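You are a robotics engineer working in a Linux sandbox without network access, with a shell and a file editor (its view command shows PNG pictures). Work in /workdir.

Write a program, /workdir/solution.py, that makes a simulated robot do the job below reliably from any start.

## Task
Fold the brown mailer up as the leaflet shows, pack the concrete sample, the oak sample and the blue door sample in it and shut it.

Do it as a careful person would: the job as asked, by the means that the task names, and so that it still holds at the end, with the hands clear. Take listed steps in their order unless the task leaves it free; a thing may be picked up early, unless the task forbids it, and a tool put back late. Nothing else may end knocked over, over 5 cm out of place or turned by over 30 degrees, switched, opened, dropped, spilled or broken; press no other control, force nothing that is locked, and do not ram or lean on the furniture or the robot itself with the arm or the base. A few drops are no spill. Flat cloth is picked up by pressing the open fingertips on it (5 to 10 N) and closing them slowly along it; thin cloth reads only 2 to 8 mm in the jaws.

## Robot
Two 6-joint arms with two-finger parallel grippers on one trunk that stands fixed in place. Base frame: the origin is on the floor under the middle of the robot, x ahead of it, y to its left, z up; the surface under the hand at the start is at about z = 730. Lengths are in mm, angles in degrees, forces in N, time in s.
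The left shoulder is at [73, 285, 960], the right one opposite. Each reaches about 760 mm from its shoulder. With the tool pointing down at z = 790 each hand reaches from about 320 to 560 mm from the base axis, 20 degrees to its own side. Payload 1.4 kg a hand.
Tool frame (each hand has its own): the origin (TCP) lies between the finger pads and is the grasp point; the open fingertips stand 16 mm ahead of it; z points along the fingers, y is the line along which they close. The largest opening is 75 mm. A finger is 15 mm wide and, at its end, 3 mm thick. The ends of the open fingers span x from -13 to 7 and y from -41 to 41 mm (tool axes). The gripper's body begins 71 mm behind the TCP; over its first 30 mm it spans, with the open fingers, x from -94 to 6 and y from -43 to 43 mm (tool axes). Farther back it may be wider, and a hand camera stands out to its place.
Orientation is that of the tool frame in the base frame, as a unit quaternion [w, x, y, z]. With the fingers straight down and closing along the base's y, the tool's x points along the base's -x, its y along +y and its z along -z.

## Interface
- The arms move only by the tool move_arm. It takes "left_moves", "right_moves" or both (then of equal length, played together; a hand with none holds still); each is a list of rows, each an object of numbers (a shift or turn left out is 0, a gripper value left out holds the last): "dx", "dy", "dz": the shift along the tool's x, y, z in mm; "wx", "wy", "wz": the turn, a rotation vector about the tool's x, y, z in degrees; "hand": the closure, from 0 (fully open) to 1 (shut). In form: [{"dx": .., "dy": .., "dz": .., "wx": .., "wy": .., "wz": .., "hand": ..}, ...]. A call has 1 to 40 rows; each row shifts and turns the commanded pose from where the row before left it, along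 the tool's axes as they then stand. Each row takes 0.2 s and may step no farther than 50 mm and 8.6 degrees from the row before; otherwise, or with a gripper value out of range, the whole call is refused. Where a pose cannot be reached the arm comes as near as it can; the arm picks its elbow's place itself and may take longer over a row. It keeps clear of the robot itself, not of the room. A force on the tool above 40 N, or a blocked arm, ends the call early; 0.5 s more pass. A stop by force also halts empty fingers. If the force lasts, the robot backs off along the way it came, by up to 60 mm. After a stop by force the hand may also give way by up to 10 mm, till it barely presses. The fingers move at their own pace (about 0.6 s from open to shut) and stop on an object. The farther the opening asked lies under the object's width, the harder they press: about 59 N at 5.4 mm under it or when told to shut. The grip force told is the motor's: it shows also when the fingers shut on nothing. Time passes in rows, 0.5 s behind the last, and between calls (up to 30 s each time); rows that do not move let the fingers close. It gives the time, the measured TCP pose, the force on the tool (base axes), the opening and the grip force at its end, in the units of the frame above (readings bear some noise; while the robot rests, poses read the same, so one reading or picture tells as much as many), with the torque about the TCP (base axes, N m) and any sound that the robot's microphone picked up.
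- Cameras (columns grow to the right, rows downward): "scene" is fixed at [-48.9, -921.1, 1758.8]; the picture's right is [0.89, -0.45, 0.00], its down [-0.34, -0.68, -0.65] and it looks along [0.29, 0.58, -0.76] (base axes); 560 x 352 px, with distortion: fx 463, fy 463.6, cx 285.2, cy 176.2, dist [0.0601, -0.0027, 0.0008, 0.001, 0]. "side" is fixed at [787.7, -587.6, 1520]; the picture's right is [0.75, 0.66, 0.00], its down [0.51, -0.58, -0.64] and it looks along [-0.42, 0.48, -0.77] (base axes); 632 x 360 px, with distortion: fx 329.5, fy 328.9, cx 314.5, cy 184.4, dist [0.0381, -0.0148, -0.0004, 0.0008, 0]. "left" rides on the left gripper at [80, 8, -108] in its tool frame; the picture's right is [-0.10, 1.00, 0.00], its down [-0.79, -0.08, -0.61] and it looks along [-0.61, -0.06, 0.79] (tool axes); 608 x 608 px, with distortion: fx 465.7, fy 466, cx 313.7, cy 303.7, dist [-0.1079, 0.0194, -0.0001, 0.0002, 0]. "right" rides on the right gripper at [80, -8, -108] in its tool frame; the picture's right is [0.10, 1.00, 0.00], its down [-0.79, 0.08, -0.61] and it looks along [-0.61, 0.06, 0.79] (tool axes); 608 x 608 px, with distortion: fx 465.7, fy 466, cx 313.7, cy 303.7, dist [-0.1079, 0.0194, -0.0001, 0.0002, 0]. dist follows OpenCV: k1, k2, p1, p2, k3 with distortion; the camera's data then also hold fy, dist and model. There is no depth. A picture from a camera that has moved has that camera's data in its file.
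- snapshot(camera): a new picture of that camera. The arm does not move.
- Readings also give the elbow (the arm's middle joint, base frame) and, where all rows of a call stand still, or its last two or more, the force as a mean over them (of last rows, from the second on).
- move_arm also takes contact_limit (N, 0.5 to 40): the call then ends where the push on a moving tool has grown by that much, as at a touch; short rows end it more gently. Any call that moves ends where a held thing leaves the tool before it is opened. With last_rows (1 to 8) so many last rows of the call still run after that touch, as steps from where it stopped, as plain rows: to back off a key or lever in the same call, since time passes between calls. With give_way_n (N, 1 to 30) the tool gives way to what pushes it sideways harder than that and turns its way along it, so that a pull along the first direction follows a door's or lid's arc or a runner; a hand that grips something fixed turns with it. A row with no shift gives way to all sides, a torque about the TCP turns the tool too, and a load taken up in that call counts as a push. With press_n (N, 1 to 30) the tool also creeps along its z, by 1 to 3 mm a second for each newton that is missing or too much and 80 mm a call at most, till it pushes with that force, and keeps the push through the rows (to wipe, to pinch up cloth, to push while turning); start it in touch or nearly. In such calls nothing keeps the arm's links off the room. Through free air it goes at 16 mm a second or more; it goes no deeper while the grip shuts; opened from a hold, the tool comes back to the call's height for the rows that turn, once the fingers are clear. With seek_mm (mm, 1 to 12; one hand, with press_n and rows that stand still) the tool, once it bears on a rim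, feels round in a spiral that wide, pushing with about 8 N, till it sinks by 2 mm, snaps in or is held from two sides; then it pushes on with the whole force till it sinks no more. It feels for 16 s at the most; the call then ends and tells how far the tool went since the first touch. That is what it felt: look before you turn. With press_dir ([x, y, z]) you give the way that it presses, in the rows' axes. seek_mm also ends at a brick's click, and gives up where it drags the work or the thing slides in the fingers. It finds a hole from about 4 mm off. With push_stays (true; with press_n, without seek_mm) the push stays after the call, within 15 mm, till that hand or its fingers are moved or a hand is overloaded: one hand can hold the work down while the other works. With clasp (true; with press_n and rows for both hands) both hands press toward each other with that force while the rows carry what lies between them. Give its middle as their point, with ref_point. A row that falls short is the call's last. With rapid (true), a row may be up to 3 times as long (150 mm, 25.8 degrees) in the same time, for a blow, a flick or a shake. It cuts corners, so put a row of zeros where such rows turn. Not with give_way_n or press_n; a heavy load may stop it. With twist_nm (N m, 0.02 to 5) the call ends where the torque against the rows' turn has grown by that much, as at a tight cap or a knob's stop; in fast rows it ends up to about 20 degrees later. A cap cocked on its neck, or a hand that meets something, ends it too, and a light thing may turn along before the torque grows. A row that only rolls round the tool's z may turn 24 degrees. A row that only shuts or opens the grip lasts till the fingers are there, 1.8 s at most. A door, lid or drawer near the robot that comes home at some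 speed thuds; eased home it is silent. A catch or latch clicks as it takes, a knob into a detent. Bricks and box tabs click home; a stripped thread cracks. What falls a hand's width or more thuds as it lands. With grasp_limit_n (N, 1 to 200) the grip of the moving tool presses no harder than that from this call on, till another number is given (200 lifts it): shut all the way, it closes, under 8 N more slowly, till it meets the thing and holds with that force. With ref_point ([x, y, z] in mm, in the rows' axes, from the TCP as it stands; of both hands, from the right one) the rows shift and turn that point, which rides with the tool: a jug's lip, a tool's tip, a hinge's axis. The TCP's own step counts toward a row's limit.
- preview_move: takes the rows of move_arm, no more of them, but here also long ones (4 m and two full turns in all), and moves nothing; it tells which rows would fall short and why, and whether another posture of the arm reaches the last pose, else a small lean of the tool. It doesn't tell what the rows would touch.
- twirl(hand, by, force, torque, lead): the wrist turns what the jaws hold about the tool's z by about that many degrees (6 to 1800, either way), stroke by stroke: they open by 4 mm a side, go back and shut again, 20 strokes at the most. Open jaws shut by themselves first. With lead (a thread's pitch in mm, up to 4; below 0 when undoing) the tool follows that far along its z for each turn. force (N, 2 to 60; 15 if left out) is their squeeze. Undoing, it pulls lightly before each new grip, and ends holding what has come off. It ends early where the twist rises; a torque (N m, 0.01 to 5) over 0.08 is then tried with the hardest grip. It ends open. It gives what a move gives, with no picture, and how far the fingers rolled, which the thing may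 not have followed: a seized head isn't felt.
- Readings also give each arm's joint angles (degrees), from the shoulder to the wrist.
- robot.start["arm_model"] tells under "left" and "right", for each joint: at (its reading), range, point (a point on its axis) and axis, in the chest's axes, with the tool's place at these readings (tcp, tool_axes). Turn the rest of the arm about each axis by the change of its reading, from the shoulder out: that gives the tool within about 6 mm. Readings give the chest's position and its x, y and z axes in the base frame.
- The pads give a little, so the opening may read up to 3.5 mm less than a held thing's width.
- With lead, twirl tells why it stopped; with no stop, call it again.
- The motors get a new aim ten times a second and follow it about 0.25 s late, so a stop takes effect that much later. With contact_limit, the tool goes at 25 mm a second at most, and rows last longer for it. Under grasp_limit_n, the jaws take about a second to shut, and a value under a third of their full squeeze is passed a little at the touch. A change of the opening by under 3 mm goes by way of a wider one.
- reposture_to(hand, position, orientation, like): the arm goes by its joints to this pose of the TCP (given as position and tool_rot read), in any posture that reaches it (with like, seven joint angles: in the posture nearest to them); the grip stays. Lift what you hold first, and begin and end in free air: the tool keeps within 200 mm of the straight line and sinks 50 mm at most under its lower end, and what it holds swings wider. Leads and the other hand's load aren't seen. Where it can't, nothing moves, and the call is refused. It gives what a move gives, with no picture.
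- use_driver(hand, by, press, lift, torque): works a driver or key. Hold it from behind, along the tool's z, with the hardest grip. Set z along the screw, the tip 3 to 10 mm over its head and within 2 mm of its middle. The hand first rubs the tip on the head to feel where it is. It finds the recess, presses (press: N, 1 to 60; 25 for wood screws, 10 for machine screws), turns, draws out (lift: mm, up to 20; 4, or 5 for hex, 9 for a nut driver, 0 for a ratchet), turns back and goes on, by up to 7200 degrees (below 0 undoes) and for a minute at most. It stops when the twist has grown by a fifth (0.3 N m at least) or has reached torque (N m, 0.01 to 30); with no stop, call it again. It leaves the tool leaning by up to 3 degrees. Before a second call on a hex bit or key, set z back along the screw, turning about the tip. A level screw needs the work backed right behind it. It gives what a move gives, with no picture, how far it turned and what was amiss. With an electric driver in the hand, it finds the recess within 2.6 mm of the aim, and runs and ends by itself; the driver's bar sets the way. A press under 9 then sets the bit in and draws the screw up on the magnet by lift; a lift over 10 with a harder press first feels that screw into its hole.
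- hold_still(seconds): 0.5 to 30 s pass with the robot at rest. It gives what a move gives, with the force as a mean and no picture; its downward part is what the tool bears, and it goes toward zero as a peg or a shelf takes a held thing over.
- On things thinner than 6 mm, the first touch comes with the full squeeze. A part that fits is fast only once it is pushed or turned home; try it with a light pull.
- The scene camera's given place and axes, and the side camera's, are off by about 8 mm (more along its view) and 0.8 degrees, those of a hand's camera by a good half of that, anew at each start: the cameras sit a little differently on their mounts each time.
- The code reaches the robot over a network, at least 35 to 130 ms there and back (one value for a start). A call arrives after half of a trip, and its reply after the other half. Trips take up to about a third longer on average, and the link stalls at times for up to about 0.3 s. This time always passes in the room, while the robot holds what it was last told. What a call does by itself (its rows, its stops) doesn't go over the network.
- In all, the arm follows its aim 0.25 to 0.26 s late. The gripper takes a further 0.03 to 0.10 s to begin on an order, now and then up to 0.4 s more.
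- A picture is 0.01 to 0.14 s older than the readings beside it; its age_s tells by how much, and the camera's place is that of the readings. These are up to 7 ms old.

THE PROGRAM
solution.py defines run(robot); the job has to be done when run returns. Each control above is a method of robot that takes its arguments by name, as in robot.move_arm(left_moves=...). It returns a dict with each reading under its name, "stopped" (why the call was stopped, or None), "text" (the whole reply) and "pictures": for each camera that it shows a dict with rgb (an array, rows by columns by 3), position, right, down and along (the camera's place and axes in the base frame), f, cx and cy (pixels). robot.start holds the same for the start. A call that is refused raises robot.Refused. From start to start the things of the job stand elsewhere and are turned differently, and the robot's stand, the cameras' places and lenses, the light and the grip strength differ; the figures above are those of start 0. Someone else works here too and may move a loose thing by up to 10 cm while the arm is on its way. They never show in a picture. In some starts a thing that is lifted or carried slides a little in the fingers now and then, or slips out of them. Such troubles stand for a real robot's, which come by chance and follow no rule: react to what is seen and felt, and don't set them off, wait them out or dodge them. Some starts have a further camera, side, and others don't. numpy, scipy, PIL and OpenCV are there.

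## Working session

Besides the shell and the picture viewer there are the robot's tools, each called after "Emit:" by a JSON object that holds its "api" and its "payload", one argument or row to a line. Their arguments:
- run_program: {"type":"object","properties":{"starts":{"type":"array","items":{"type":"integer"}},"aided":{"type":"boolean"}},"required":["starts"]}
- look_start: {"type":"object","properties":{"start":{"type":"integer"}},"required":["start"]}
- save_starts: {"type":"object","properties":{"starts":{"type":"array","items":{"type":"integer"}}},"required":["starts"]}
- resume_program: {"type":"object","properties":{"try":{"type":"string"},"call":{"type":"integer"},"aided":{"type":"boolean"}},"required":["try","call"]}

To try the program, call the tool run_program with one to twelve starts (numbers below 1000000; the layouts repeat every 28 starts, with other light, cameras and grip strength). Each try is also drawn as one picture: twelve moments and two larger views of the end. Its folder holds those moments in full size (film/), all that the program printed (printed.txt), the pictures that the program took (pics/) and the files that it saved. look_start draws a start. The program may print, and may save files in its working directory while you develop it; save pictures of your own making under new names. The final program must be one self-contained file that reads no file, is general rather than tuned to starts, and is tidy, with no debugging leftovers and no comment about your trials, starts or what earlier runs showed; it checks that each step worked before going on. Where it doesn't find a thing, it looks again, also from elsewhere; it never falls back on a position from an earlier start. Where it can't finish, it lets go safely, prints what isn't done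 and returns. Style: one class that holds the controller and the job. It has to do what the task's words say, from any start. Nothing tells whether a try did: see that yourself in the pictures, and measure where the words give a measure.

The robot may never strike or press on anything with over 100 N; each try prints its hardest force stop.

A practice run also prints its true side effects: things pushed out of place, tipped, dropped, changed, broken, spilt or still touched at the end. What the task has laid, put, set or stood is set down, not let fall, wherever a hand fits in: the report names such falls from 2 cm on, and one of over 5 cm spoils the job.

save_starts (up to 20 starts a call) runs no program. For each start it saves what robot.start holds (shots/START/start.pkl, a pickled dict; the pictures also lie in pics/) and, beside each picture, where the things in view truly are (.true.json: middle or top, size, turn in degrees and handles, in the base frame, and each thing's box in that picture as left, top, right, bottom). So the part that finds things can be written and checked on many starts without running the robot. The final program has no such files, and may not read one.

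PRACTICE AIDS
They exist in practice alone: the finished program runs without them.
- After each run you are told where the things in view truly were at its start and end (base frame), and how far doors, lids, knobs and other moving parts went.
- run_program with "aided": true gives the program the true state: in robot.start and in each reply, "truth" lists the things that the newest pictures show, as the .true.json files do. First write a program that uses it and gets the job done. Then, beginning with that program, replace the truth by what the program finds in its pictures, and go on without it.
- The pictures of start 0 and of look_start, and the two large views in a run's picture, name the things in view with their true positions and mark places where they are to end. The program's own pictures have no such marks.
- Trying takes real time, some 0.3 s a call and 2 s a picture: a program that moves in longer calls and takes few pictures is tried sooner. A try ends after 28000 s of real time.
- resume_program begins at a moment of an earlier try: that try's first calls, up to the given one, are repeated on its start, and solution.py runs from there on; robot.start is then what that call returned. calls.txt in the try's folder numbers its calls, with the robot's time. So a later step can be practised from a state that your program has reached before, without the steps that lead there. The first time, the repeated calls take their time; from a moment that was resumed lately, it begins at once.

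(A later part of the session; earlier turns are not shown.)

```bash
cd /workdir && cat dev/see.py
```

```text
# ---- seeing
def ramp(value, zero, one):
    return np.clip((value - zero) / (one - zero), 0, 1)


def read_colours(cam):
    """Add to a picture how much each pixel looks like the green mat, like card, like grey and like blue."""
    rgb = cv2.GaussianBlur(cam["rgb"].astype(np.float32), (0, 0), 0.7)
    level = np.log(rgb + 8)
    red, blue = level[..., 0] - level[..., 1], level[..., 2] - level[..., 1]
    green = (red < -0.06) & (blue < -0.05) & (rgb[..., 1] > 35)
    usual = [np.median(v[green]) for v in (red, blue, rgb[..., 1])] if green.sum() > 2000 else (-0.11, -0.24, 90)
    red, blue, light = red - usual[0], blue - usual[1], rgb[..., 1] / usual[2]
    mat = ramp(red + 0.6 * blue, 0.15, 0.10) * ramp(blue, 0.16, 0.10)
    card, deep = ramp(red - blue, 0.17, 0.25) * (1 - mat), ramp(blue - red, 0.24, 0.34)
    return dict(cam, mat=mat, card=card, blue=deep, grey=(1 - mat) * (1 - card) * (1 - deep) * ramp(light, 0.5, 0.7),
                redness=rgb[..., 0] - 0.75 * rgb[..., 1])


def paint(shape, polygons):
    mask = np.zeros(shape, np.uint8)
    for polygon in polygons:
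        cv2.fillPoly(mask, [np.rint(np.clip(polygon, -3000, 3000) * 8).astype(np.int32)], 1, shift=3)
    return mask


def grow(mask, radius):
    return cv2.dilate(mask, cv2.getStructuringElement(cv2.MORPH_ELLIPSE, (2 * radius + 1,) * 2))


def box_mask(cam, outlines):
    return paint(cam["mat"].shape, np.split(project(cam, outlines), OUTLINE_ENDS))


def sample_mask(cam, pose, grown=(0, 0)):
    corners = project(cam, sample_corners(pose, grown)).astype(np.float32)
    return paint(cam["mat"].shape, [cv2.convexHull(corners)[:, 0]])


# A map of the table: its cells' size and their middles in the base frame.
CELL = 5.0
MAP = np.stack(np.meshgrid(np.arange(-100, 1000, CELL), np.arange(-800, 650, CELL)), -1)


def cells(points):
    return (np.asarray(points)[..., :2] - MAP[0, 0]) / CELL


def at_cells(chart, points):
    column, row = np.moveaxis(cells(points), -1, 0)
    return map_coordinates(chart, [row, column], order=1)


def chart(cam, layer, z=TABLE):
    """A layer of a picture, laid on the map."""
    pixels = project(cam, np.dstack([MAP, np.full(MAP.shape[:2], z)])).astype(np.float32)
    return cv2.remap(layer.astype(np.float32), pixels[..., 0], pixels[..., 1], cv2.INTER_LINEAR)


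def stencil(polygons, heading, radius):
    turn = rot(EZ, heading)[:2, :2]
    return paint((2 * radius + 1,) * 2, [polygon[:, :2] @ turn.T / CELL + radius for polygon in polygons])


def match(layer, mask):
    return cv2.filter2D(layer, -1, mask / np.float32(mask.sum()), borderType=cv2.BORDER_CONSTANT)


def search_blank(cams, headings, bias):
    """The pose in which the flat blank covers the most card amid the most mat, and how well it does, up to 2."""
    layer = sum(chart(cam, cam["card"] - cam["mat"]) for cam in cams) / len(cams)
    found = []
    for heading in headings:
        inside = stencil(OUTLINES.values(), heading, 76)
        score = match(layer, inside) - match(layer, grow(inside, 7) - inside) + bias
        found.append((score.max(), *MAP.reshape(-1, 2)[score.argmax()], heading))
    best = max(found)
    return np.array(best[1:]), best[0]


def find_edges(cam, pixel, normal, reach):
    """Where the picture passes from card to mat along each normal, and whether it does."""
    offsets = np.arange(-reach - 4, reach + 4.01, 0.5)
    line = pixel[:, None] + normal[:, None] * offsets[None, :, None]
    card, mat, red = (map_coordinates(cam[layer], [line[..., 1], line[..., 0]], order=1, cval=np.nan)
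                      for layer in ("card", "mat", "redness"))
    drop = red[:, 6:-10] - red[:, 10:-6]
    drop = np.where((card[:, :-16] > 0.5) & (mat[:, 16:] > 0.3) & np.isfinite(drop), drop, 0)
    offsets = offsets[8:-8]
    best = np.argmax(drop * np.exp(-0.5 * (offsets / reach) ** 2), 1)
    rows = np.arange(len(best))
    found = (drop[rows, best] > 5) & (best > 0) & (best < len(offsets) - 1)
    best = np.clip(best, 1, len(offsets) - 2)
    before, peak, after = drop[rows, best - 1], drop[rows, best], drop[rows, best + 1]
    fine = np.clip(0.5 * (before - after) / np.minimum(before - 2 * peak + after, -1e-6), -0.5, 0.5)
    return pixel + normal * (offsets[best] + 0.5 * fine)[:, None], found


def edge_normals(cam, points, ahead):
    pixel = project(cam, points)
    along = project(cam, ahead) - pixel
    return pixel, along[:, ::-1] * [-1, 1] / np.maximum(np.linalg.norm(along, axis=1), 1e-9)[:, None]


def jacobian(function, x, step=0.01):
    value = function(x)
    return value, np.column_stack([(function(x + d) - value) / step for d in np.eye(len(x)) * step])


def robust_fit(miss, x, spread, scale):
    """Least squares that gives outliers little say and holds x near zero. Gives x and the information on it."""
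    prior = np.diag((2 * scale / spread) ** 2)
    for _ in range(3):
        error, jac = jacobian(miss, x)
        weight = 1 / (1 + (error / scale) ** 2)
        information = jac.T @ (jac * weight[:, None])
        x = x - np.linalg.solve(information + prior, jac.T @ (weight * error) + prior @ x)
    return x, information


def climb(score, x, steps, scales):
    """Raise a score by trying steps of falling size along each axis."""
    x, best = np.array(x, float), score(x)
    for scale in scales:
        for _ in range(12):
            start = best
            for step in np.diag(steps)[steps > 0] * scale:
                for trial in (x + step, x - step):
                    value = score(trial)
                    if value > best:
                        x, best = trial, value
                        break
            if best == start:
                break
    return x, best


def place_camera(cam, pose, spread):
    """Fit a camera's place to the flat blank lying at a pose. Gives the camera, its information and the match."""
    turn, shift = box_frame(pose)
    near = -0.25 * (np.linalg.norm(MAP - pose[:2], axis=2) / 100) ** 2
    seems = search_blank([cam], pose[2] + np.arange(-8, 9, 2), near)[0]
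    cam = moved(cam, np.r_[0, 0, pose[2] - seems[2], (pose - seems)[:2], 0], box_frame(seems)[1])
    points, outward = RIM @ turn.T + shift, RIM_NORMALS @ turn.T
    x = np.zeros(6)
    for reach in (24, 16, 10, 6, 4, 3, 3):
        pixel, normal = edge_normals(moved(cam, x), points, points + cross(outward, EZ))
        normal *= np.sign(((project(moved(cam, x), points + outward) - pixel) * normal).sum(1))[:, None]
        target, found = find_edges(cam, pixel, normal, reach)
        if found.sum() < 20:
            return cam, None, 0

        def miss(x):
            return ((project(moved(cam, x), points[found]) - target[found]) * normal[found]).sum(1)

        x, information = robust_fit(miss, x, np.repeat(spread, 3), max(reach / 5, 0.5))
    return moved(cam, x), information, int((np.abs(miss(x)) < 1).sum())


def shrunk(cam, layer, about):
    """A camera with pixels about 2 mm wide at a point, and a layer of its picture in square mm."""
    size = np.linalg.norm(cam["at"] - about) / cam["f"][0]
    by = max(round(2.2 / size), 1)
    layer = cv2.resize(layer, None, fx=1 / by, fy=1 / by, interpolation=cv2.INTER_AREA) * np.float32(by * size) ** 2
    return dict(cam, mat=layer, f=cam["f"] / by, c=(cam["c"] + 0.5) / by - 0.5), layer.astype(np.float32)


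def total(layer, mask):
    return cv2.mean(layer, mask)[0] * cv2.countNonZero(mask)


def rough_box(cams, pose, folds, former, roam=False):
    """Fit the box's outline to the card in the pictures. The creases in former may still be at those angles.

    With roam, the box may stand a hand's width away."""
    views = [shrunk(cam, cam["card"] - cam["mat"], box_frame(pose)[1]) for cam in cams]
    hoped, before = (np.array(list(angles.values())) for angles in (folds, {**folds, **former}))
    worked = np.array([name in former for name in folds])
    low, high = np.minimum(hoped, before) - 25, np.maximum(hoped, before) + 20

    def score(x):
        if (x[3:] < low).any() or (x[3:] > high).any():
            return -np.inf
        outlines = placed(OUTLINES, x[:3], dict(zip(folds, x[3:])))
        return sum(total(layer, box_mask(cam, outlines)) for cam, layer in views) - 8 * np.abs(x[3:] - hoped).sum()

    def fit(share):
        shifts = list(product(range(-120, 121, 40), range(-120, 121, 40), (-24, 0, 24))) if roam else [(0, 0, 0)]
        x = max((np.r_[pose + shift, hoped + (before - hoped) * share] for shift in shifts), key=score)
        x = climb(score, x, np.r_[2, 2, 0.7, 0 * worked], (12, 5))[0]
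        return climb(score, x, np.r_[2, 2, 0.7, 2 * worked], (8, 3, 1))

    x = max(map(fit, (0, 0.5, 1) if np.abs(hoped - before).max() > 15 else (0,)), key=lambda result: result[1])[0]
    return x[:3], dict(zip(folds, x[3:]))


def box_edges(cam, pose, folds, reach):
    """The box's edges that stand against the mat: which they are, their card face, and where and how they show."""
    edges = placed(EDGES, pose, folds)
    mask = box_mask(cam, placed(OUTLINES, pose, folds))
    pixel, normal = edge_normals(cam, edges[:, 0], edges[:, 1])
    index, normal = np.tile(np.arange(len(edges)), 2), np.vstack([normal, -normal])
    across = ((project(cam, edges[:, 2]) - pixel)[index] * normal).sum(1)
    outside, inside = (map_coordinates(mask, (pixel[index] + normal * by).T[::-1], order=0) for by in (2, -2))
    keep = (outside == 0) & (inside == 1)
    target, found = find_edges(cam, (pixel[index] + normal * np.abs(across)[:, None])[keep], normal[keep], reach)
    return index[keep][found], np.sign(across)[keep][found, None], target[found], normal[keep][found]


def fine_box(cams, pose, folds, loose):
    """Fit the box's pose and its loose creases to its edges."""
    names = list(folds)
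    spread = np.r_[6, 6, 3, [5.0 if name in loose else 1.5 for name in names], [0.15] * 3 * len(cams)]
    x = np.zeros(len(spread))

    def state(x):
        turns = x[3 + len(names):].reshape(-1, 3)
        return (pose + x[:3], {name: folds[name] + by for name, by in zip(names, x[3:])},
                [moved(cam, np.r_[turn, 0, 0, 0]) for cam, turn in zip(cams, turns)])

    def miss(x):
        *box, views = state(x)
        edges = placed(EDGES, *box)
        return np.concatenate([((project(cam, edges[i, 0] + face * (edges[i, 2] - edges[i, 0])) - target) * normal).sum(1)
                               for cam, (i, face, target, normal) in zip(views, seen)])

    for reach in (7, 4, 3):
        *box, views = state(x)
        seen = [box_edges(cam, *box, reach) for cam in views]
        x = robust_fit(miss, x, spread, reach / 4)[0]
    pose, fitted, _ = state(x)
    return pose, {**folds, **{name: fitted[name] for name in loose}}


def misfit(cam, pose, folds):
    """How much of the box would lie on mat in a picture, or how much card beside it, as a share of its area."""
    mask = box_mask(cam, placed(OUTLINES, pose, folds))
    inner, wider = 1 - grow(1 - mask, 4), grow(mask, 4)
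    wrong = max(total(cam["mat"], inner), total(cam["card"], grow(wider, 12) - wider))
    return wrong / max(total(cam["card"] + cam["mat"], mask), 500)


def sample_layers(cam, colour, box):
    """How much each pixel speaks for a sample of a colour, and how much it looks like what lies round one."""
    ground = np.maximum(cam["mat"], cam["card"] * grow(box_mask(cam, placed(OUTLINES, *box)), 2))
    others = sum(cam[other] for other in ("card", "blue") if other != colour)
    return np.clip(np.maximum(cam[colour], 0.4 * cam["grey"]) * (1 - ground) - ground - others, -1, 1), ground


def fit_sample(cams, colour, box, pose):
    """Fit a sample's outline to the pictures. Gives its pose and, up to 1, how well it shows in the best of them."""
    layers = [sample_layers(cam, colour, box) for cam in cams]
    pose = climb(lambda x: sum(total(own, sample_mask(cam, x)) for cam, (own, _) in zip(cams, layers)),
                 pose, np.array([1, 1, 1.5]), (8, 4, 2, 1, 0.5))[0]
    shows = []
    for cam, (own, ground) in zip(cams, layers):
        ring = sample_mask(cam, pose, (12, 12)) - sample_mask(cam, pose, (4, 4))
        whole = (np.abs(project(cam, sample_corners(pose)) / own.shape[::-1] - 0.5) < 0.5).all()
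        shows.append(whole * max(cv2.mean(own, sample_mask(cam, pose))[0], 0) * cv2.mean(ground, ring)[0])
    return pose, max(shows)


def search_sample(cams, colour, box, allowed):
    """The likeliest places of a sample, the best first, each with how well it shows."""
    charts = [[chart(cam, layer, TABLE + 14) for layer in sample_layers(cam, colour, box)] for cam in cams]
    headings, scores = np.arange(0, 180, 15), []
    for heading in headings:
        inside = stencil([SAMPLE[:4]], heading, 16)
        ring = grow(inside, 5) - grow(inside, 2)
        scores.append(sum((np.maximum(match(own, inside), 0) * match(ground, ring)) ** 2 for own, ground in charts))
    best, found = np.max(scores, 0) * allowed, []
    for _ in range(3):
        row, column = np.unravel_index(best.argmax(), best.shape)
        if best[row, column] < 0.04:
            break
        found.append(fit_sample(cams, colour, box, [*MAP[row, column], headings[np.argmax(scores, 0)[row, column]]]))
        best[np.linalg.norm(MAP - MAP[row, column], axis=2) < 50] = 0
    return sorted(found, key=lambda place: -place[1])
```

```bash
cd /workdir && cat dev/ctl.py
```

```text
class Setback(Exception):
    """A move or a step did not go as planned."""


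class MailerJob:
    """Poses are the fingertips' place and the tool's axes, with the force to push with. Boxes are x, y, heading."""

    def __init__(self, robot):
        self.robot = robot
        self.now = dict(robot.start)
        chest = np.array(robot.start["chest position"])
        self.arms = {h: make_arm(robot.start["arm_model"][h], chest) for h in HANDS}
        self.command = {h: self.read_pose(h) for h in HANDS}
        self.aim = {h: self.joints(h) for h in HANDS}
        self.strain = {h: np.zeros(6) for h in HANDS}
        self.push = {h: NO_PUSH for h in HANDS}
        self.opening = {h: OPEN for h in HANDS}
        self.clicks = 0
        self.sights, self.blank_poses = [], []
        self.box = np.zeros(3)
        self.folds = self.former = {name: 0.0 for name in PANELS if name != "floor"}
        self.backdrop = {h: 0 for h in HANDS}
        self.samples, self.packed, self.lost_over_box = {}, [], set()
        self.failed_grasps = dict.fromkeys(SAMPLE_COLOURS, 0)
        self.locked, self.lid_gap = set(), np.inf
        self.free = np.zeros(MAP.shape[:2])

    # ---- readings
    def joints(self, hand):
        return np.array(self.now[hand + "_joint angles"])[JOINTS]

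    def read_pose(self, hand):
        return np.array(self.now[hand + "_position"], float), from_quat(self.now[hand + "_tool_rot"])

    def tip_at(self, hand, q):
        tcp, tool = true_forward(self.arms[hand], q)[:2]
        return tcp + tool @ TIP, tool, NO_PUSH

    def tip_pose(self, hand):
        return self.tip_at(hand, self.aim[hand] - self.strain[hand])

    def height_over(self, hand, pose):
        return self.tip_at(hand, self.joints(hand))[0][2] - pose[0][2]

    def picture(self, camera):
        reply = self.robot.snapshot(camera=camera)
        self.now.update(reply)
        return read_colours(make_camera(reply["pictures"][camera]))

    def true_camera(self, hand, q, cam, error):
        read, read_axes = forward(self.arms[hand], q)[:2]
        true, true_axes = true_forward(self.arms[hand], q, error)[:2]
        return dict(cam, at=true + true_axes @ (read_axes.T @ (cam["at"] - read) + error[9:12]),
                    axes=true_axes @ from_rotvec(error[6:9]) @ read_axes.T @ cam["axes"])

    def view(self, hand):
        cam = self.picture(hand)
        return self.true_camera(hand, self.joints(hand), cam, self.arms[hand]["error"])

    # ---- motion
    def play(self, paths, openings=None, carrying=False, **options):
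        """Send one row for each joint posture in the paths, rounded as the robot rounds them."""
        count, first = max(len(path) for path in paths.values()), 0
        while first < count:
            rows = {hand: [] for hand in paths}
            for i in range(first, min(first + 40, count)):
                for hand, path in paths.items():
                    self.aim[hand] = path[min(i, len(path) - 1)]
                    tcp, tool = forward(self.arms[hand], self.aim[hand])[:2]
                    last, last_tool = self.command[hand]
                    shift, turn = np.round(last_tool.T @ (tcp - last), 1), np.round(to_rotvec(last_tool.T @ tool), 2)
                    rows[hand].append(dict(zip(("dx", "dy", "dz", "wx", "wy", "wz"), map(float, (*shift, *turn)))))
                    self.command[hand] = last + last_tool @ shift, last_tool @ from_rotvec(turn)
                    if openings is not None:
                        self.opening[hand] = float(np.take(openings, i, mode="clip"))
                        rows[hand][-1]["hand"] = 1 - self.opening[hand] / OPEN
            try:
                self.now.update(self.robot.move_arm(**{h + "_moves": r for h, r in rows.items()}, **options))
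                stop = self.now["stopped"] or "a pose was out of reach" * ("out of reach" in self.now["text"])
            except self.robot.Refused as refusal:
                stop = str(refusal)
            self.clicks += self.now["text"].count("click")
            row = re.search(r"row (\d+)", stop)
            if "left the tool" in stop and row and not carrying:
                first += max(int(row.group(1)), 1)
                for hand, path in paths.items():
                    self.synchronise(hand, path[min(first, len(path)) - 1])
            elif stop:
                self.log("STOP", stop, *re.findall(r".*out of reach.*", self.now["text"]))  # dev
                for hand in paths:
                    self.strain[hand], self.push[hand] = np.zeros(6), NO_PUSH
                    self.synchronise(hand, self.joints(hand))
                raise Setback(stop)
            else:
                first += 40

    def synchronise(self, hand, q):
        """Make the commanded pose known exactly, by a move to a posture or to a pose a little higher."""
        arm = self.arms[hand]
        here, tool = forward(arm, q)[:2]
        self.aim[hand], self.command[hand] = q, (here, tool)
        turn = np.roll(Rotation.from_matrix(tool).as_quat(), 1).tolist()
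        for tcp in (here, here + [0, 0, 8], here + [12, 0, 12], here - 25 * tool[:, 2]):
            like = inverse(arm, tcp, tool, q, forward)[0]
            try:
                self.now.update(self.robot.reposture_to(hand=hand, position=tcp.tolist(), orientation=turn,
                                                        like=np.insert(like, 2, 0).tolist()))
            except self.robot.Refused:
                continue
            self.aim[hand], self.command[hand] = like, (tcp, tool)
            return

    def wait(self, seconds):
        self.now.update(self.robot.hold_still(seconds=seconds))

    def solve(self, hand, pose, seed=None):
        arm = self.arms[hand]
        return inverse(arm, pose[0] - pose[1] @ TIP, pose[1], arm["at"] if seed is None else seed)

    def ease(self, hand, pose):
        """How far a pose stays from the joints' limits and from the robot itself, in degrees or mm."""
        arm = self.arms[hand]
        q, miss = self.solve(hand, pose)
        return min(np.abs(arm["range"] - q[:, None]).min(), q[2] - 25, own_gaps(*arm_balls(arm, q)).min()) - miss

    def joint_path(self, hand, start, goal, step=40.0, turn=7.5):
        poses = [forward(self.arms[hand], q)[:2] for q in np.linspace(start, goal, 9)]
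        need = max(max(np.linalg.norm(a[0] - b[0]) / step, np.linalg.norm(to_rotvec(a[1].T @ b[1])) / turn)
                   for a, b in zip(poses, poses[1:]))
        return list(np.linspace(start, goal, int(8 * need) + 2)[1:])

    def tip_path(self, hand, way, step=30.0):
        """Joint postures that carry the fingertips straight through poses. The soft joints are strained to push."""
        arm, q = self.arms[hand], self.aim[hand]
        rest, path = q - self.strain[hand], []
        for (tip, tool, push), (next_tip, next_tool, next_push) in zip([(*self.tip_pose(hand)[:2], self.push[hand]), *way], way):
            spin = to_rotvec(tool.T @ next_tool)
            count = int(max(np.linalg.norm(next_tip - tip) / step, np.linalg.norm(spin) / 7,
                            np.linalg.norm(next_push - push) / 4) * 0.999) + 1
            for u in np.arange(1, count + 1) / count:
                place = tip + (next_tip - tip) * u
                rest, miss = self.solve(hand, (place, tool @ from_rotvec(spin * u)), rest)
                if miss > 3: self.log("MISS", hand, np.round(place), round(miss, 1), np.round(rest))  # dev
                points, axes = true_forward(arm, rest)[2:]
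                torque = cross(axes, place - points) @ (push + (next_push - push) * u) / 1000
                self.strain[hand] = torque * (SOFTNESS + arm["error"][18:24])
                path += self.joint_path(hand, q, rest + self.strain[hand], 48.0, 8.3)
                q = path[-1]
        self.aim[hand], self.push[hand] = q, way[-1][2]
        return path

    def stroke(self, hand, way, opening=None, step=12.0, **options):
        self.play({hand: self.tip_path(hand, way, step)}, opening, **options)

    def glide(self, hand, knots, step=9.0):
        """Pass through poses while the jaws go to the openings given with them, by steps of more than 3 mm."""
        path, openings = [], [self.opening[hand]]
        for pose, opening in knots:
            part = self.tip_path(hand, [pose], step)
            stages = np.clip(int(abs(opening - openings[-1]) / 3.3), 1, len(part))
            share = np.ceil(np.arange(1, len(part) + 1) * stages / len(part)) / stages
            openings += list(np.clip(openings[-1] + (opening - openings[-1]) * share, SHUT, OPEN))
            path += part
        self.play({hand: path}, openings[1:])

    def lacking(self, hand, axes=(1, 1, 1)):
        """The further push that would bring the fingertips to where they are meant to be, along these axes."""
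        arm, q = self.arms[hand], self.joints(hand)
        give = arm["error"][18:24]
        tcp, tool, points, joint_axes = true_forward(arm, q - (self.aim[hand] - q) * give / SOFTNESS)
        tip = tcp + tool @ TIP
        levers = cross(joint_axes, tip - points)
        compliance = levers.T @ (levers * np.radians(SOFTNESS + give)[:, None]) / 1000
        return np.linalg.solve(compliance, (self.tip_pose(hand)[0] - tip) * axes)

    def steer(self, hand, knots, step=6.0, most=9.0):
        """Glide from pose to pose, and push harder or softer so that the fingertips keep to them."""
        extra = NO_PUSH
        for (tip, tool, push), opening in knots:
            self.glide(hand, [((tip, tool, push + extra), opening)], step)
            extra = limited(extra + 0.8 * self.lacking(hand), most)

    def route(self, hand, goal):
        """Joint postures that lead to a posture, clear of the card, the robot and what stands round the work."""
        arm, start, other = self.arms[hand], self.aim[hand], OTHER[hand]
        card = np.vstack([placed(COVER, self.box, folds) for folds in (self.folds, self.former)])
        things = np.vstack([np.c_[card, np.zeros(len(card))][card[:, 2] > TABLE + 6],
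                            np.vstack(arm_balls(self.arms[other], self.aim[other] - self.strain[other])) + [0, 0, 0, 45]])
        low = np.maximum(arm["range"][:, 0] + [5, 5, 32, 5, 10, 5], np.minimum(start, goal) - [20, 35, 35, 35, 35, 35])
        high = np.minimum(arm["range"][:, 1] - [5, 5, 10, 5, 10, 5], np.maximum(start, goal) + [20, 35, 35, 35, 35, 35])

        def room(q):
            fingers, fore, upper = arm_balls(arm, q)
            x, y, z, radius = np.vstack([fingers, fore]).T
            return np.r_[gaps(np.c_[x, y, z, radius], things), own_gaps(fingers, fore, upper), z - radius - TABLE - 18,
                         0.3 * (np.maximum(z - 960, np.minimum(250 - y, 640 - x)) - radius) + 14]

        def judge(vias):
            knots, crowding, length = [start, *vias, goal], 0.0, 0.0
            for a, b in zip(knots, knots[1:]):
                span = np.abs((b - a) * [1.5, 1.5, 1.3, 1, 0.7, 0.4]).max()
                length += np.linalg.norm(b - a)
                for q in np.linspace(b, a, int(span / 5) + 1, endpoint=False):
                    crowding += np.maximum(wanted - room(q), 0).max() ** 2
            return crowding + 0.1 * length, crowding, vias

        def higher(q, by):
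            tcp, tool = true_forward(arm, q)[:2]
            return np.clip(inverse(arm, tcp + by * EZ, tool, q, steps=8)[0], low, high)

        wanted = np.minimum(np.minimum(room(start), room(goal)) - 2, 20)
        cost, crowding, vias = judge([])
        if crowding > 15:
            cost, crowding, vias = min((judge([higher(start, a), higher(goal, b)])
                                        for a, b in ((60, 60), (160, 60), (60, 160), (200, 200))), key=lambda v: v[0])
        chance = np.random.default_rng(0)
        for _ in range(250):
            if crowding <= 15:
                break
            shake = chance.normal(0, chance.choice([3, 8, 20]), (2, 6)) * (chance.random((2, 1)) < 0.7)
            trial = judge(list(np.clip(vias + shake, low, high)))
            if trial[0] < cost:
                cost, crowding, vias = trial
        if crowding > 15: self.log("CROWDED", hand, round(crowding))  # dev
        knots = [start, *vias, goal]
        return [q for a, b in zip(knots, knots[1:]) for q in self.joint_path(hand, a, b)]

    def fly(self, hand, pose, opening):
        goal, miss = self.solve(hand, pose)
        if miss > 3: self.log("MISS fly", hand, np.round(pose[0]), round(miss, 1), np.round(goal))  # dev
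        if miss > 15:
            raise Setback("a place is out of reach")
        self.play({hand: self.route(hand, goal)}, opening)

    def watch_from(self, hand, q):
        """Go to a posture, and open the jaws at the end so that the camera sees between them."""
        if np.abs(self.aim[hand] - q).max() > 0.5:
            path = self.route(hand, q) + [q]
            self.play({hand: path}, [self.opening[hand]] * (len(path) - 4) + [OPEN])

    def park(self, hands=HANDS):
        for hand in sorted(hands, key=lambda hand: -self.tip_pose(hand)[0][2]):
            if np.abs(self.aim[hand] - LOOKOUTS[hand]).max() > 0.5:
                self.watch_from(hand, LOOKOUTS[hand])
                self.synchronise(hand, LOOKOUTS[hand])

    def lift_off(self, hands, by=70.0):
        self.play({h: self.tip_path(h, [backed(self.tip_pose(h), back) for back in (0, 8, by)]) for h in hands})

    def let_go(self, hand, opening=30.0):
        self.stroke(hand, [self.tip_pose(hand)])
        self.stroke(hand, [self.tip_pose(hand)], opening, grasp_limit_n=200)
        self.lift_off([hand], 95)

    # ---- calibration
    def sight(self, hand):
        """Note where a hand's camera stands to the flat blank, and fit the arms' errors anew."""
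        cam = self.picture(hand)
        q = self.joints(hand)
        seen, information, agree = place_camera(self.true_camera(hand, q, cam, self.arms[hand]["error"]),
                                                self.blank_poses[-1], (5.0, 40.0))
        self.log("sight", hand, agree)  # dev
        if agree < 60:
            return
        turn, shift = box_frame(self.blank_poses[-1])
        both = np.kron(np.eye(2), turn)
        points, axes = forward(self.arms[hand], q)[2:]
        jitter = 0.06 * np.vstack([axes.T, np.radians(cross(axes, cam["at"] - points)).T])
        noise = 0.8 * np.linalg.inv(information + 1e-4 * np.eye(6)) + jitter @ jitter.T
        self.sights.append(dict(hand=hand, q=q, cam=dict(at=cam["at"], axes=cam["axes"]), pose=len(self.blank_poses) - 1,
                                at=turn.T @ (seen["at"] - shift), axes=turn.T @ seen["axes"],
                                whiten=np.linalg.inv(np.linalg.cholesky(both.T @ noise @ both))))
        self.calibrate()

    def sight_miss(self, sight, x):
        cam = self.true_camera(sight["hand"], sight["q"], sight["cam"], x[:24])
        turn, shift = box_frame(x[24:])
        return sight["whiten"] @ np.r_[to_rotvec(turn.T @ cam["axes"] @ sight["axes"].T),
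                                       turn.T @ (cam["at"] - shift) - sight["at"]]

    def calibrate(self):
        """Fit both arms' errors and the blank's poses to all sights so far."""
        x = np.r_[self.arms["left"]["error"], self.arms["right"]["error"], np.ravel(self.blank_poses)]
        mean = np.r_[ERROR_MEAN, ERROR_MEAN, np.ravel(self.blank_poses)]
        weight = 1 / np.r_[ERROR_SPREAD, ERROR_SPREAD, np.tile([50, 50, 20], len(self.blank_poses))] ** 2
        for trusted in (np.inf, 6.0, 6.0):
            terms = [(np.arange(24) + 24 * i, lambda e, arm=self.arms[h]: (true_forward(arm, arm["at"], e)[0] - arm["tcp"]) / 4)
                     for i, h in enumerate(HANDS)]
            terms += [(np.r_[np.arange(24) + 24 * HANDS.index(s["hand"]), 48 + 3 * s["pose"] + np.arange(3)],
                       lambda y, s=s: self.sight_miss(s, y)) for s in self.sights]
            normal, pull, misses = np.diag(weight), weight * (x - mean), []
            for used, miss in terms:
                error, jac = jacobian(miss, x[used])
                misses.append(np.linalg.norm(error) + 1e-9)
                trust = min(1.0, trusted / misses[-1]) ** 2
                normal[np.ix_(used, used)] += trust * jac.T @ jac
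                pull[used] += trust * jac.T @ error
            x = x - np.linalg.solve(normal, pull)
        self.arms["left"]["error"], self.arms["right"]["error"] = x[:24], x[24:48]
        self.blank_poses = list(x[48:].reshape(-1, 3))
        self.box = self.blank_poses[-1]
        self.misses = misses  # dev

    def sight_posture(self, hand, roll, chance):
        """A posture like those of the work, from which the camera sees much of the blank's rim."""
        turn, shift = box_frame(self.box)
        for _ in range(400):
            tip = chance.uniform((280, -330, 785), (520, 60, 885))
            out = tip - self.arms[hand]["point"][0]
            tool = (rot(EZ, np.degrees(np.arctan2(out[1], out[0]))) @ rot(EY, chance.uniform(-45, 10))
                    @ rot(EX, chance.uniform(-30, 30)) @ leaning(0, 0, 180 + roll))
            x, y, z = ((RIM @ turn.T + shift - tip) @ tool + TIP - CAMERA).T
            shown = (-x > 0.12 * z) & (-x < 1.2 * z) & (np.abs(y) < 0.5 * np.hypot(x, z))
            if shown.sum() > 130 and self.ease(hand, (tip, tool)) > 8:
                return self.solve(hand, (tip, tool))[0]
        return LOOKOUTS[hand]

    def take_sights(self, rolls):
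        """Sight the blank from many postures. If it has moved meanwhile, do so again."""
        chance = np.random.default_rng(len(self.sights))
        for _ in range(3):
            kept = len(self.sights), len(self.blank_poses), [self.arms[h]["error"] for h in HANDS]
            self.blank_poses.append(self.box)
            for hand in HANDS:
                self.sight(hand)
            for hand in HANDS:
                for roll in rolls:
                    self.watch_from(hand, self.sight_posture(hand, roll, chance))
                    self.sight(hand)
                self.park([hand])
            self.blank_poses.append(self.box)
            for hand in HANDS:
                self.sight(hand)
            counts = [sum(s["hand"] == h for s in self.sights[kept[0]:]) for h in HANDS]
            self.log("sights", counts, np.array(self.misses), *self.blank_poses)  # dev
            if np.linalg.norm(self.blank_poses[-1] - self.blank_poses[-2]) < 6 and min(counts) >= len(rolls):
                return
            del self.sights[kept[0]:], self.blank_poses[kept[1]:]
            self.arms["left"]["error"], self.arms["right"]["error"] = kept[2]
            self.find_blank()
        raise Setback("the hands' cameras could not be placed on the blank")

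    # ---- looking
    def find_blank(self):
        bias = -9.0 * (np.linalg.norm(MAP - (400, -150), axis=2) > 400)
        for view in (LOOKOUTS["left"], *BENCH_VIEWS[::-1]):
            self.watch_from("left", view)
            cams = [self.view("left"), self.view("right"), self.picture("scene")]
            self.park()
            self.box, shows = max((search_blank([cam], np.arange(-180, 180, 5), bias) for cam in cams), key=lambda f: f[1])
            self.log("blank", self.box, round(shows, 2))  # dev
            if shows > 0.8:
                return
        raise Setback("the flat mailer is not in sight")

    def note_backdrop(self):
        """Note what else looks like card from the lookouts."""
        for hand in HANDS:
            cam = self.view(hand)
            beside = 1 - grow(box_mask(cam, placed(OUTLINES, self.box, self.folds)), 14)
            self.backdrop[hand] = grow((cam["card"] > 0.4) * beside, 5)

    def look(self, hoped=None, hands=HANDS):
        """Go to the lookouts and fit the box to the pictures. Creases that were just worked start from hoped angles.

        If it fits badly, take new pictures and let it stand elsewhere, then also let all its creases go."""
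        hoped = {**{wall: self.folds[wall] for wall in ("front", "back") if self.folds[wall] > 50}, **(hoped or {})}
        self.former, self.folds = self.folds, {**self.folds, **hoped}
        self.park(hands)
        fits = []
        for loose, doubt in ((hoped, 1.0), (hoped, 1.3), (self.folds, 2.0)):
            cams = [self.view(hand) for hand in hands]
            cams = [dict(cam, card=cam["card"] * (1 - self.backdrop[hand])) for hand, cam in zip(hands, cams)]
            self.keep(cams, hoped, hands)  # dev
            fit = rough_box(cams, self.box, self.folds, {name: self.former[name] for name in loose}, roam=bool(fits))
            fit = fine_box(cams, *fit, loose)
            fits.append((doubt * max(misfit(cam, *fit) for cam in cams), *fit))
            if fits[-1][0] < 0.045:
                break
        error, self.box, self.folds = min(fits, key=lambda fit: fit[0])
        self.former = self.folds
        self.compare(np.array([100 * fit[0] for fit in fits]), hoped)  # dev
        if error > 0.4:
            raise Setback("the mailer is not in sight")
```

```bash
cd /workdir && sed -n 1,370p dev/job.py
```

```text
    # ---- steps that are checked
    def achieve(self, what, done, step, hoped=None, tries=3):
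        """Do a step and look at the box, till the step is seen to be done."""
        for _ in range(tries):
            if done():
                return
            self.log("STEP", what)  # dev
            try:
                step()
            except Setback as trouble:
                print(f"While I tried to {what}: {trouble}")
                self.withdraw()
            self.look(hoped)
        if not done():
            raise Setback(f"I could not {what}")

    def withdraw(self):
        """Let go of the card and back both hands out."""
        self.empty_hand()
        for hand in HANDS:
            if self.tip_pose(hand)[0][2] < TABLE + 290:
                with suppress(Setback):
                    self.let_go(hand, max(self.opening[hand], 12.0))

    def box_at(self, station):
        off = self.box - STATIONS[station]
        return np.linalg.norm(off[:2]) < 16 and abs(wrap(off[2])) < 5

    def bring_to(self, station):
        move, hoped, tries = (self.carry, {"front": 86}, 3) if self.folds["front"] > 55 else (self.slide_blank, {}, 12)
        self.achieve("move the mailer", lambda: self.box_at(station), lambda: move(np.array(STATIONS[station], float)),
                     hoped, tries)

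    # ---- strokes in the box's frame
    def at(self, point, lean, push=NO_PUSH, pad=NO_PUSH):
        turn, shift = box_frame(self.box)
        tool = turn @ leaning(*lean)
        return turn @ point + shift - tool @ pad, tool, turn @ push

    def upright(self, hand, point):
        """An orientation that reaches a point well: leaning outward the farther away it is."""
        out = point[:2] - self.arms[hand]["point"][0][:2]
        tilt = np.radians(np.clip((np.linalg.norm(out) - 470) / 4.5, 0, 50))
        return tool_axes([*(unit(out) * np.sin(tilt)), -np.cos(tilt)], [*-out, 0])

    def press_on(self, poses, force, above=60.0):
        """Put shut fingertips on places and press."""
        for hand, pose in poses.items():
            self.fly(hand, backed(pose, above), SHUT)
        self.play({h: self.tip_path(h, [backed(pose, 10)]) + self.tip_path(h, [backed(pose, 0), (*pose[:2], -force * EZ)], 6)
                   for h, pose in poses.items()})

    def hold(self, hand, xy, lean, above=60.0):
        self.press_on({hand: self.at([*xy, CARD + 2], lean)}, 22.0, above)

    def drag(self, tracks, force, above=60.0):
        """Press fingertips on a thing and slide it along their tracks of places and orientations."""
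        self.press_on({hand: track[0] for hand, track in tracks.items()}, force, above)
        paths = {}
        for hand, track in tracks.items():
            track = [*track, (track[-1][0] + 6 * unit(track[-1][0] - track[-2][0] + 1e-6), track[-1][1])]
            way = [(b, tool, force * (0.5 * unit(b - a + 1e-6) - EZ)) for (a, _), (b, tool) in zip(track, track[1:])]
            paths[hand] = self.tip_path(hand, way + [(*track[-1], -force * EZ)], 40)
        self.play(paths)
        self.lift_off(tracks, above - 10)

    def follow(self, hand, knots, step=12.0):
        """Carry the shut fingertips over places on panels: (panel, place, crease angles, lean)."""
        self.stroke(hand, [self.at(face_point(*knot), knot[3]) for knot in knots], SHUT, step)

    # ---- moving the mailer
    def slide_blank(self, goal):
        """Slide the flat blank's middle to its place, then turn it there, as far as the hands reach in one go.

        The fingertips creep over the card, so they go farther than the blank is to."""
        def path(shift, spin, count):
            return [np.r_[(start + shift * u - rot(EZ, self.box[2] + spin * u) @ BLANK_MIDDLE)[:2], self.box[2] + spin * u]
                    for u in np.linspace(0, 1, count)]

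        start, end = (box_frame(pose)[0] @ BLANK_MIDDLE + box_frame(pose)[1] for pose in (self.box, goal))
        spin = wrap(goal[2] - self.box[2]) * (np.linalg.norm(end - start) < 45)
        count = int(max(np.linalg.norm(end - start) / 10, abs(spin) / 2.2)) + 3
        poses = path(1.08 * (end - start), 1.4 * spin + np.clip(spin, -2, 2), count)
        tracks = np.array([PRESS_SPOTS @ turn.T + shift for turn, shift in map(box_frame, poses)])
        ease = {}
        for hand in HANDS:
            reach = np.linalg.norm(tracks[..., :2] - self.arms[hand]["point"][0][:2], axis=2)
            ease[hand] = np.minimum.accumulate(np.minimum(np.minimum(570 - reach, reach - 240), tracks[..., 0] - 335))
        apart = tracks[:, :, None, :2] - tracks[:, None, :, :2]
        both = np.minimum(np.minimum(ease["left"][:, :, None], ease["right"][:, None]),
                          np.minimum.accumulate(np.minimum(apart[..., 1] - 110, np.linalg.norm(apart, axis=3) - 190)))
        steps = int((both.max((1, 2)) > 0).sum())
        if steps >= 3:
            spots = dict(zip(HANDS, np.unravel_index(both[steps - 1].argmax(), both.shape[1:])))
        else:
            hand, steps = max(HANDS, key=lambda hand: SIGN[hand] * start[1]), count
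            off_middle = np.linalg.norm(PRESS_SPOTS - BLANK_MIDDLE, axis=1)
            spots = {hand: np.argmax(5 * np.minimum(ease[hand][-1], 0) - off_middle)}
        self.log("slide", self.box, steps, count, [PRESS_SPOTS[i] for i in spots.values()])  # dev
        self.drag({hand: [(point, self.upright(hand, point)) for point in tracks[:steps, i]] for hand, i in spots.items()}, 12)
        self.box = path(end - start, spin, count)[steps - 1]

    def carry(self, goal):
        """Draw the box to a pose by its front wall."""
        turn, shift = panel_frames(dict(front=87))["front"]
        tip, tool = turn @ [-104, -28, HINGE_Z] + shift, tool_axes(turn @ rot(EZ, 22) @ EX, -EY)

        def pose(box):
            turn, shift = box_frame(box)
            return turn @ tip + shift, turn @ tool, NO_PUSH

        start = np.r_[self.box[:2], goal[2] + wrap(self.box[2] - goal[2])]
        self.fly("right", backed(pose(start), 75), 49.0)
        self.stroke("right", [pose(start)], step=20)
        self.stroke("right", [pose(start)], SHUT)
        self.stroke("right", [raised(pose(box), 1.5) for box in np.linspace(start, goal, 12)] + [pose(goal)] * 2, step=15)
        self.box = goal
        self.stroke("right", [pose(goal)], 49.0)
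        self.lift_off(["right"])

    # ---- folding the tray
    def peel(self, hand, hinge, outward, length, start, top, camera, force, sideways=0.0):
        """Raise a flap by the friction of one open finger's pad against its edge, and ease it back.

        The second finger stays low and keeps the panel behind the crease down. The other hand holds the blank
        and pushes back."""
        hinge, outward, holder = np.array([*hinge, 2.0]), np.array([*outward, 0.0]), OTHER[hand]
        held, weight = self.tip_pose(holder)[:2], self.push[holder]
        start = np.clip(start, 0, 25)
        lower = np.clip(length * np.sin(np.radians(start)) - 1, 0, 8)

        def pose(angle, push, beyond=0.0, above=0.0, up=0.0):
            radial = outward * np.cos(np.radians(angle)) + EZ * np.sin(np.radians(angle))
            tilt = np.degrees(np.arcsin((max(lower, 5) + 2 - 0.88 * length * radial[2]) / OPEN))
            lean = (*(-tilt * outward + sideways * cross(EZ, outward))[:2], camera)
            tool = leaning(*lean)
            pad = np.array([2 - np.clip(30 * tool[2, 0], -4.5, 4.5), OPEN / 2 * np.sign(tool[:, 1] @ outward), -lower])
            return self.at(hinge + (length + beyond) * radial + above * EZ, lean, up * EZ - push * radial, pad)

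        def braced(way, step):
            paths = {hand: [], holder: []}
            for knot in way:
                path, before = self.tip_path(hand, [knot], step), self.aim[holder]
                after = self.tip_path(holder, [(*held, weight - 0.4 * knot[2] * [1, 1, 0])])[-1]
                paths[hand] += path
                paths[holder] += list(np.linspace(before, after, len(path) + 1)[1:])
            self.play(paths)

        down = 4.0 if start < 5 else 0.0
        self.fly(hand, pose(start, 0, 10, 50), OPEN)
        self.stroke(hand, [pose(start, 0, 5, 7)], step=25)
        braced([pose(start, 0, 4, -1), pose(start, 0, 4, -1.5, -down), pose(start, force / 2, 0, -1.5, -down),
                pose(start, force, 0, -1.5, -down * 0.75)], 3)
        braced([pose(angle, force, up=2) for angle in np.linspace(start, top, 6)[1:]], 4)
        braced([pose(top * 0.75, force * 0.8), pose(top / 2, force * 0.6), pose(top / 2, 0, 3)], 6)
        self.stroke(hand, [pose(top / 2, 0, 14), pose(top / 2, 0, 20, 40)], step=20)
        self.lift_off([holder])

    def slip_under(self, hand, edge, outward, lean):
        """Bring the shut fingertips, just over the table, under a flap's raised edge."""
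        edge, outward = np.array([*edge, -(TIP_CORNERS @ leaning(*lean).T)[:, 2].min()]), np.array([*outward, 0.0])
        self.fly(hand, self.at(edge + 30 * outward + 45 * EZ, lean), SHUT)
        self.stroke(hand, [self.at(edge + 14 * outward + 8 * EZ, lean)], step=20)
        self.stroke(hand, [self.at(edge + 8 * outward + EZ, lean), self.at(edge - 12 * outward + EZ, lean)], step=6)

    def peel_tuck(self):
        self.bring_to("flat")
        self.hold("left", (-10, 0), (40, 20, 270))
        self.peel("right", (254, 30), (1, 0), 65.7, self.folds["tuck"], 41, 270, 12)

    def peel_front(self):
        self.bring_to("flat")
        self.hold("right", (30, -45), (-40, 15, 255))
        self.peel("left", (-61.5, -45), (-1, 0), 72.8, self.folds["front"], 41, 270, 15, -22)

    def edge_height(self, side):
        return panel_point(side + " inner", [0, 252.9 * SIGN[side], 0], self.folds)[2]

    def peel_side(self, side):
        self.bring_to("sides")
        y, start = SIGN[side], np.degrees(np.arcsin(np.clip(self.edge_height(side) / 73.1, 0, 0.5)))
        self.hold(OTHER[side], (-25, -150 * y), (10, 10 * y, 180 - 20 * y))
        self.peel(side, (-26, 179.8 * y), (0, y), 73.1, start, 48, 180, 13, -14 * y)

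    def raise_front(self):
        def knots(*rows):
            return [("front", (-121, -45), dict(front=angle), (lean, 5, 270)) for angle, lean in rows]

        self.achieve("lift the front wall's edge", lambda: self.folds["front"] > 11.5, self.peel_front, {"front": 14}, 5)
        self.bring_to("flat")
        self.hold("right", (30, -45), (-40, 15, 255))
        self.slip_under("left", (-132, -45), (-1, 0), (48, 5, 270))
        self.follow("left", knots((30, 48), (50, 48), (70, 48), (90, 48), (110, 45), (125, 42), (140, 42), (148, 42)))
        self.stroke("left", [self.at(face_point(*knots((148, 42))[0]), (42, 5, 270), 10 * unit([1, 0, -1.4]))])
        self.wait(DWELL)
        self.follow("left", knots((125, 42), (105, 45), (85, 45), (60, 45)))
        self.lift_off(HANDS)

    def raise_back(self):
        """Lead the tuck flap up and over, which raises the lid and the back wall."""
        def knots(*rows):
            return [("tuck", (298, -35), dict(back=back, lid=lid, tuck=tuck), lean) for back, lid, tuck, lean in rows]

        low, middle, high = (-42, 38, 245), (-32, 30, 250), (-20, 18, 255)
        self.bring_to("back")
        self.hold("left", (-30, 215), (53, 10, 255), 45)
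        self.slip_under("right", (317, -35), (1, 0), low)
        self.follow("right", knots((3, 3, 26, low), (22, 14, 25, low), (40, 16, 24, middle), (60, 17, 24, middle),
                                   *((angle, 17, 24, high) for angle in (78, 94, 108)),
                                   *((angle, 18, 24, high) for angle in (120, 135, 143))), 18)
        self.wait(DWELL)
        self.follow("right", knots((135, 12, 18, high), (120, 10, 17, high), (105, 8, 17, high), (95, 6, 17, high),
                                   (80, 3, 17, high), (64, 0, 17, middle)), 25)
        self.lift_off(["left"], 45)

    def fold_ear(self, station, side, wall):
        self.bring_to(station)
        ear, y = f"{side} {wall} ear", SIGN[side]
        self.hold(OTHER[side], (-5, -150 * y), (5, 10 * y, 180 - (30 if station == "left back ear" and y < 0 else 60) * y))
        leans, place = EAR_LEANS[ear], (85.5 if wall == "back" else -85.5, 146 * y)
        sweep = [(min(self.folds[ear], 0), self.folds[wall]), *EAR_SWEEP[1:]]
        knots = [(ear, place, {ear: angle, wall: given}, lean) for (angle, given), lean in zip(sweep, leans)]
        ready = face_point(*knots[0], gap=9)
        self.fly(side, self.at(ready + [0, 45 * y, 30], leans[0]), SHUT)
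        self.stroke(side, [self.at(ready + [0, 25 * y, 5], leans[0]), self.at(ready, leans[0])])
        self.follow(side, knots)
        self.wait(DWELL)
        self.follow(side, knots[-2:3:-1])
        self.stroke(side, [self.at(face_point(*knots[4], gap=12), leans[4])])
        self.lift_off(HANDS)

    def grip_ear(self, side):
        """Pinch a back ear, and with it stand the back wall upright and press the box down."""
        ear, wall = side + " back ear", self.folds["back"]

        def pose(angle, push=NO_PUSH):
            return self.at(panel_point(ear, [101, 133 * SIGN[side], HINGE_Z], {"back": angle, ear: 90}), (angle - 42, 0, 180), push)

        self.fly(side, backed(pose(wall), 80), 52.0)
        self.stroke(side, [pose(wall)], step=20)
        self.stroke(side, [pose(wall)], SHUT)
        self.stroke(side, [pose(angle) for angle in np.linspace(wall, 86, 5)] + [pose(87, -22 * EZ)])

    def tip_lid_back(self, hand):
        """Bend the lid back a little, out of the hands' way."""
        def pose(angle, gap=0.0):
            return self.at(panel_point("lid", [202, 55 * SIGN[hand], 6 + gap], dict(back=89, lid=angle)), (62, -5 * SIGN[hand], 180))

        self.fly(hand, pose(12, 45), SHUT)
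        self.stroke(hand, [pose(12), pose(-10), pose(-36)])
        self.wait(2)
        self.stroke(hand, [pose(-10), pose(0, 45)], step=20)

    def fork(self, side, outer, top, inner, reach, force, x, lean, tilt, outside):
        """The pose in which the leading finger's tip lies on an inner wall while the other finger trails outside."""
        y = SIGN[side]
        lean = (lean, -y * tilt, 180)
        folds = {side + " outer": outer, side + " top": top, side + " inner": inner}
        touch = face_point(side + " inner", (x, (183.3 + reach) * y), folds, lean, gap=-1.0)
        across = leaning(*lean)[:, 1]
        opening = max(outside - touch[1] * y, 0) / across[1]
        push = force * panel_frames(folds)[side + " inner"][0][:, 2]
        return self.at(touch + across * y * opening / 2, lean, push), opening

    def astride(self, side, z, force=0.0):
        return self.at([10, 99.5 * SIGN[side], z], (40, 0, 180), -force * EZ)

    def straddle(self, side):
        self.fly(side, backed(self.astride(side, 22), 105), 40.0)
        self.stroke(side, [self.astride(side, 22)], step=20)

    def brace(self, side):
        """Pinch a side wall that the fingers straddle, and press it down."""
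        self.stroke(side, [self.astride(side, 21)] * 5, SHUT, grasp_limit_n=22)
        self.stroke(side, [self.astride(side, 20, 16)])

    def lock(self, side, clicks):
        """Squeeze a rolled wall, then draw it down with an easy grip, till its tabs are heard to click in."""
        for height in (26, 23, 20, 23):
            self.stroke(side, [self.astride(side, height)], step=6)
            self.stroke(side, [self.astride(side, height)], SHUT, grasp_limit_n=200)
            self.stroke(side, [self.astride(side, height - 6, 3)] * 4, SHUT, grasp_limit_n=5)
            self.stroke(side, [self.astride(side, height - 6)] * 4, 11.0)
            if self.clicks > clicks:
                self.locked.add(side)
                break
        self.brace(side)

    def rolled(self, side):
        return self.folds[side + " outer"] > 78 and self.folds[side + " top"] + self.folds[side + " inner"] > 150

    def roll_side(self, side):
        """Raise a side wall, roll it over the ears and lock it, while the other hand holds the box."""
        if not self.rolled(side):
            self.loosen_side(side, 9.0)
        self.bring_to("sides")
        y, holder, clicks = SIGN[side], OTHER[side], self.clicks
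        if holder in self.locked:
            self.straddle(holder)
            self.brace(holder)
        else:
            self.grip_ear(holder)
        if self.folds["lid"] > -3:
            self.tip_lid_back(side)
        self.look({"back": 87, "lid": -5, holder + " back ear": 88}, [side])
        if self.rolled(side):
            self.straddle(side)
        else:
            self.slip_under(side, (0, 249 * y), (0, y), (20, -48 * y, 180))
            self.steer(side, [self.fork(side, *row) for row in ROLL_SWEEP])
        self.lock(side, clicks)
        self.let_go(holder)
        self.let_go(side)

    def loosen_side(self, side, height):
        self.achieve(f"lift the {side} side's edge", lambda: self.edge_height(side) > height, lambda: self.peel_side(side),
                     {side + " inner": 12}, 4)

    def fold_tray(self):
        self.bring_to("flat")
        self.take_sights((-60, 0, 60))
        self.note_backdrop()
        self.mark("flat")  # dev
        self.achieve("lift the tuck flap's edge", lambda: self.folds["tuck"] > 11.5, self.peel_tuck, {"tuck": 15}, 5)
        self.achieve("raise the front wall", lambda: self.folds["front"] > 60, self.raise_front,
                     {"front": 85, "left front ear": -12, "right front ear": -12})
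        self.mark("front")  # dev
        self.achieve("raise the back wall", lambda: self.folds["back"] > 60, self.raise_back, {"back": 78, "lid": 11})
        self.mark("walls")  # dev
        for station, side, wall in (("right back ear", "right", "back"), ("right back ear", "left", "front"),
                                    ("left back ear", "right", "front"), ("left back ear", "left", "back")):
            ear = f"{side} {wall} ear"
            self.achieve(f"fold the {ear} in", lambda: self.folds[ear] > 60, lambda: self.fold_ear(station, side, wall),
                         {ear: 88, wall: 72, **({"left front ear": 72} if ear == "left back ear" else {})})
        self.mark("ears")  # dev
        for side in HANDS:
            with suppress(Setback):
                self.loosen_side(side, 13.5)
        self.mark("peeled")  # dev
        for side in ("right", "left"):
            hoped = {side + " outer": 90, side + " top": 83, side + " inner": 97, "front": 86, "back": 87, "lid": -5,
                     side + " front ear": 90, side + " back ear": 90}
            self.achieve(f"roll the {side} side wall", lambda: side in self.locked and self.rolled(side),
                         lambda: self.roll_side(side), hoped)
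            self.mark(side)  # dev

    # ---- the samples
    def over_floor(self, points):
        turn, shift = box_frame(self.box)
        return (np.abs((points[..., :2] - shift[:2]) @ turn[:2, :2]) < (58, 95)).all(-1)

    def find_samples(self):
        """Find the samples that are not packed yet, and chart where the mat is free."""
        reach = np.linalg.norm(MAP - self.arms["left"]["point"][0][:2], axis=2)
        allowed = (reach < 730) & (MAP[..., 0] > 150) & (MAP[..., 1] < 470) & ~(self.over_floor(MAP) & bool(self.locked))
        cams, names = [self.view("right")], [name for name in SAMPLE_COLOURS if name not in self.packed]
        for count, view in enumerate(BENCH_VIEWS, 1):
            self.watch_from("left", view)
            cams.append(self.view("left"))
            if count < 4:
                continue
            found = {name: search_sample(cams, SAMPLE_COLOURS[name], (self.box, self.folds), allowed) for name in names}
            self.keep_samples(cams, found)  # dev
            if all(places and places[0][1] > 0.6 for places in found.values()):
                break
        self.samples = {name: places[0][0] for name, places in found.items() if places and places[0][1] > 0.45}
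        for name in found.keys() - self.samples.keys():
            if name not in self.lost_over_box:
                raise Setback(f"the {name} sample is not in sight")
```

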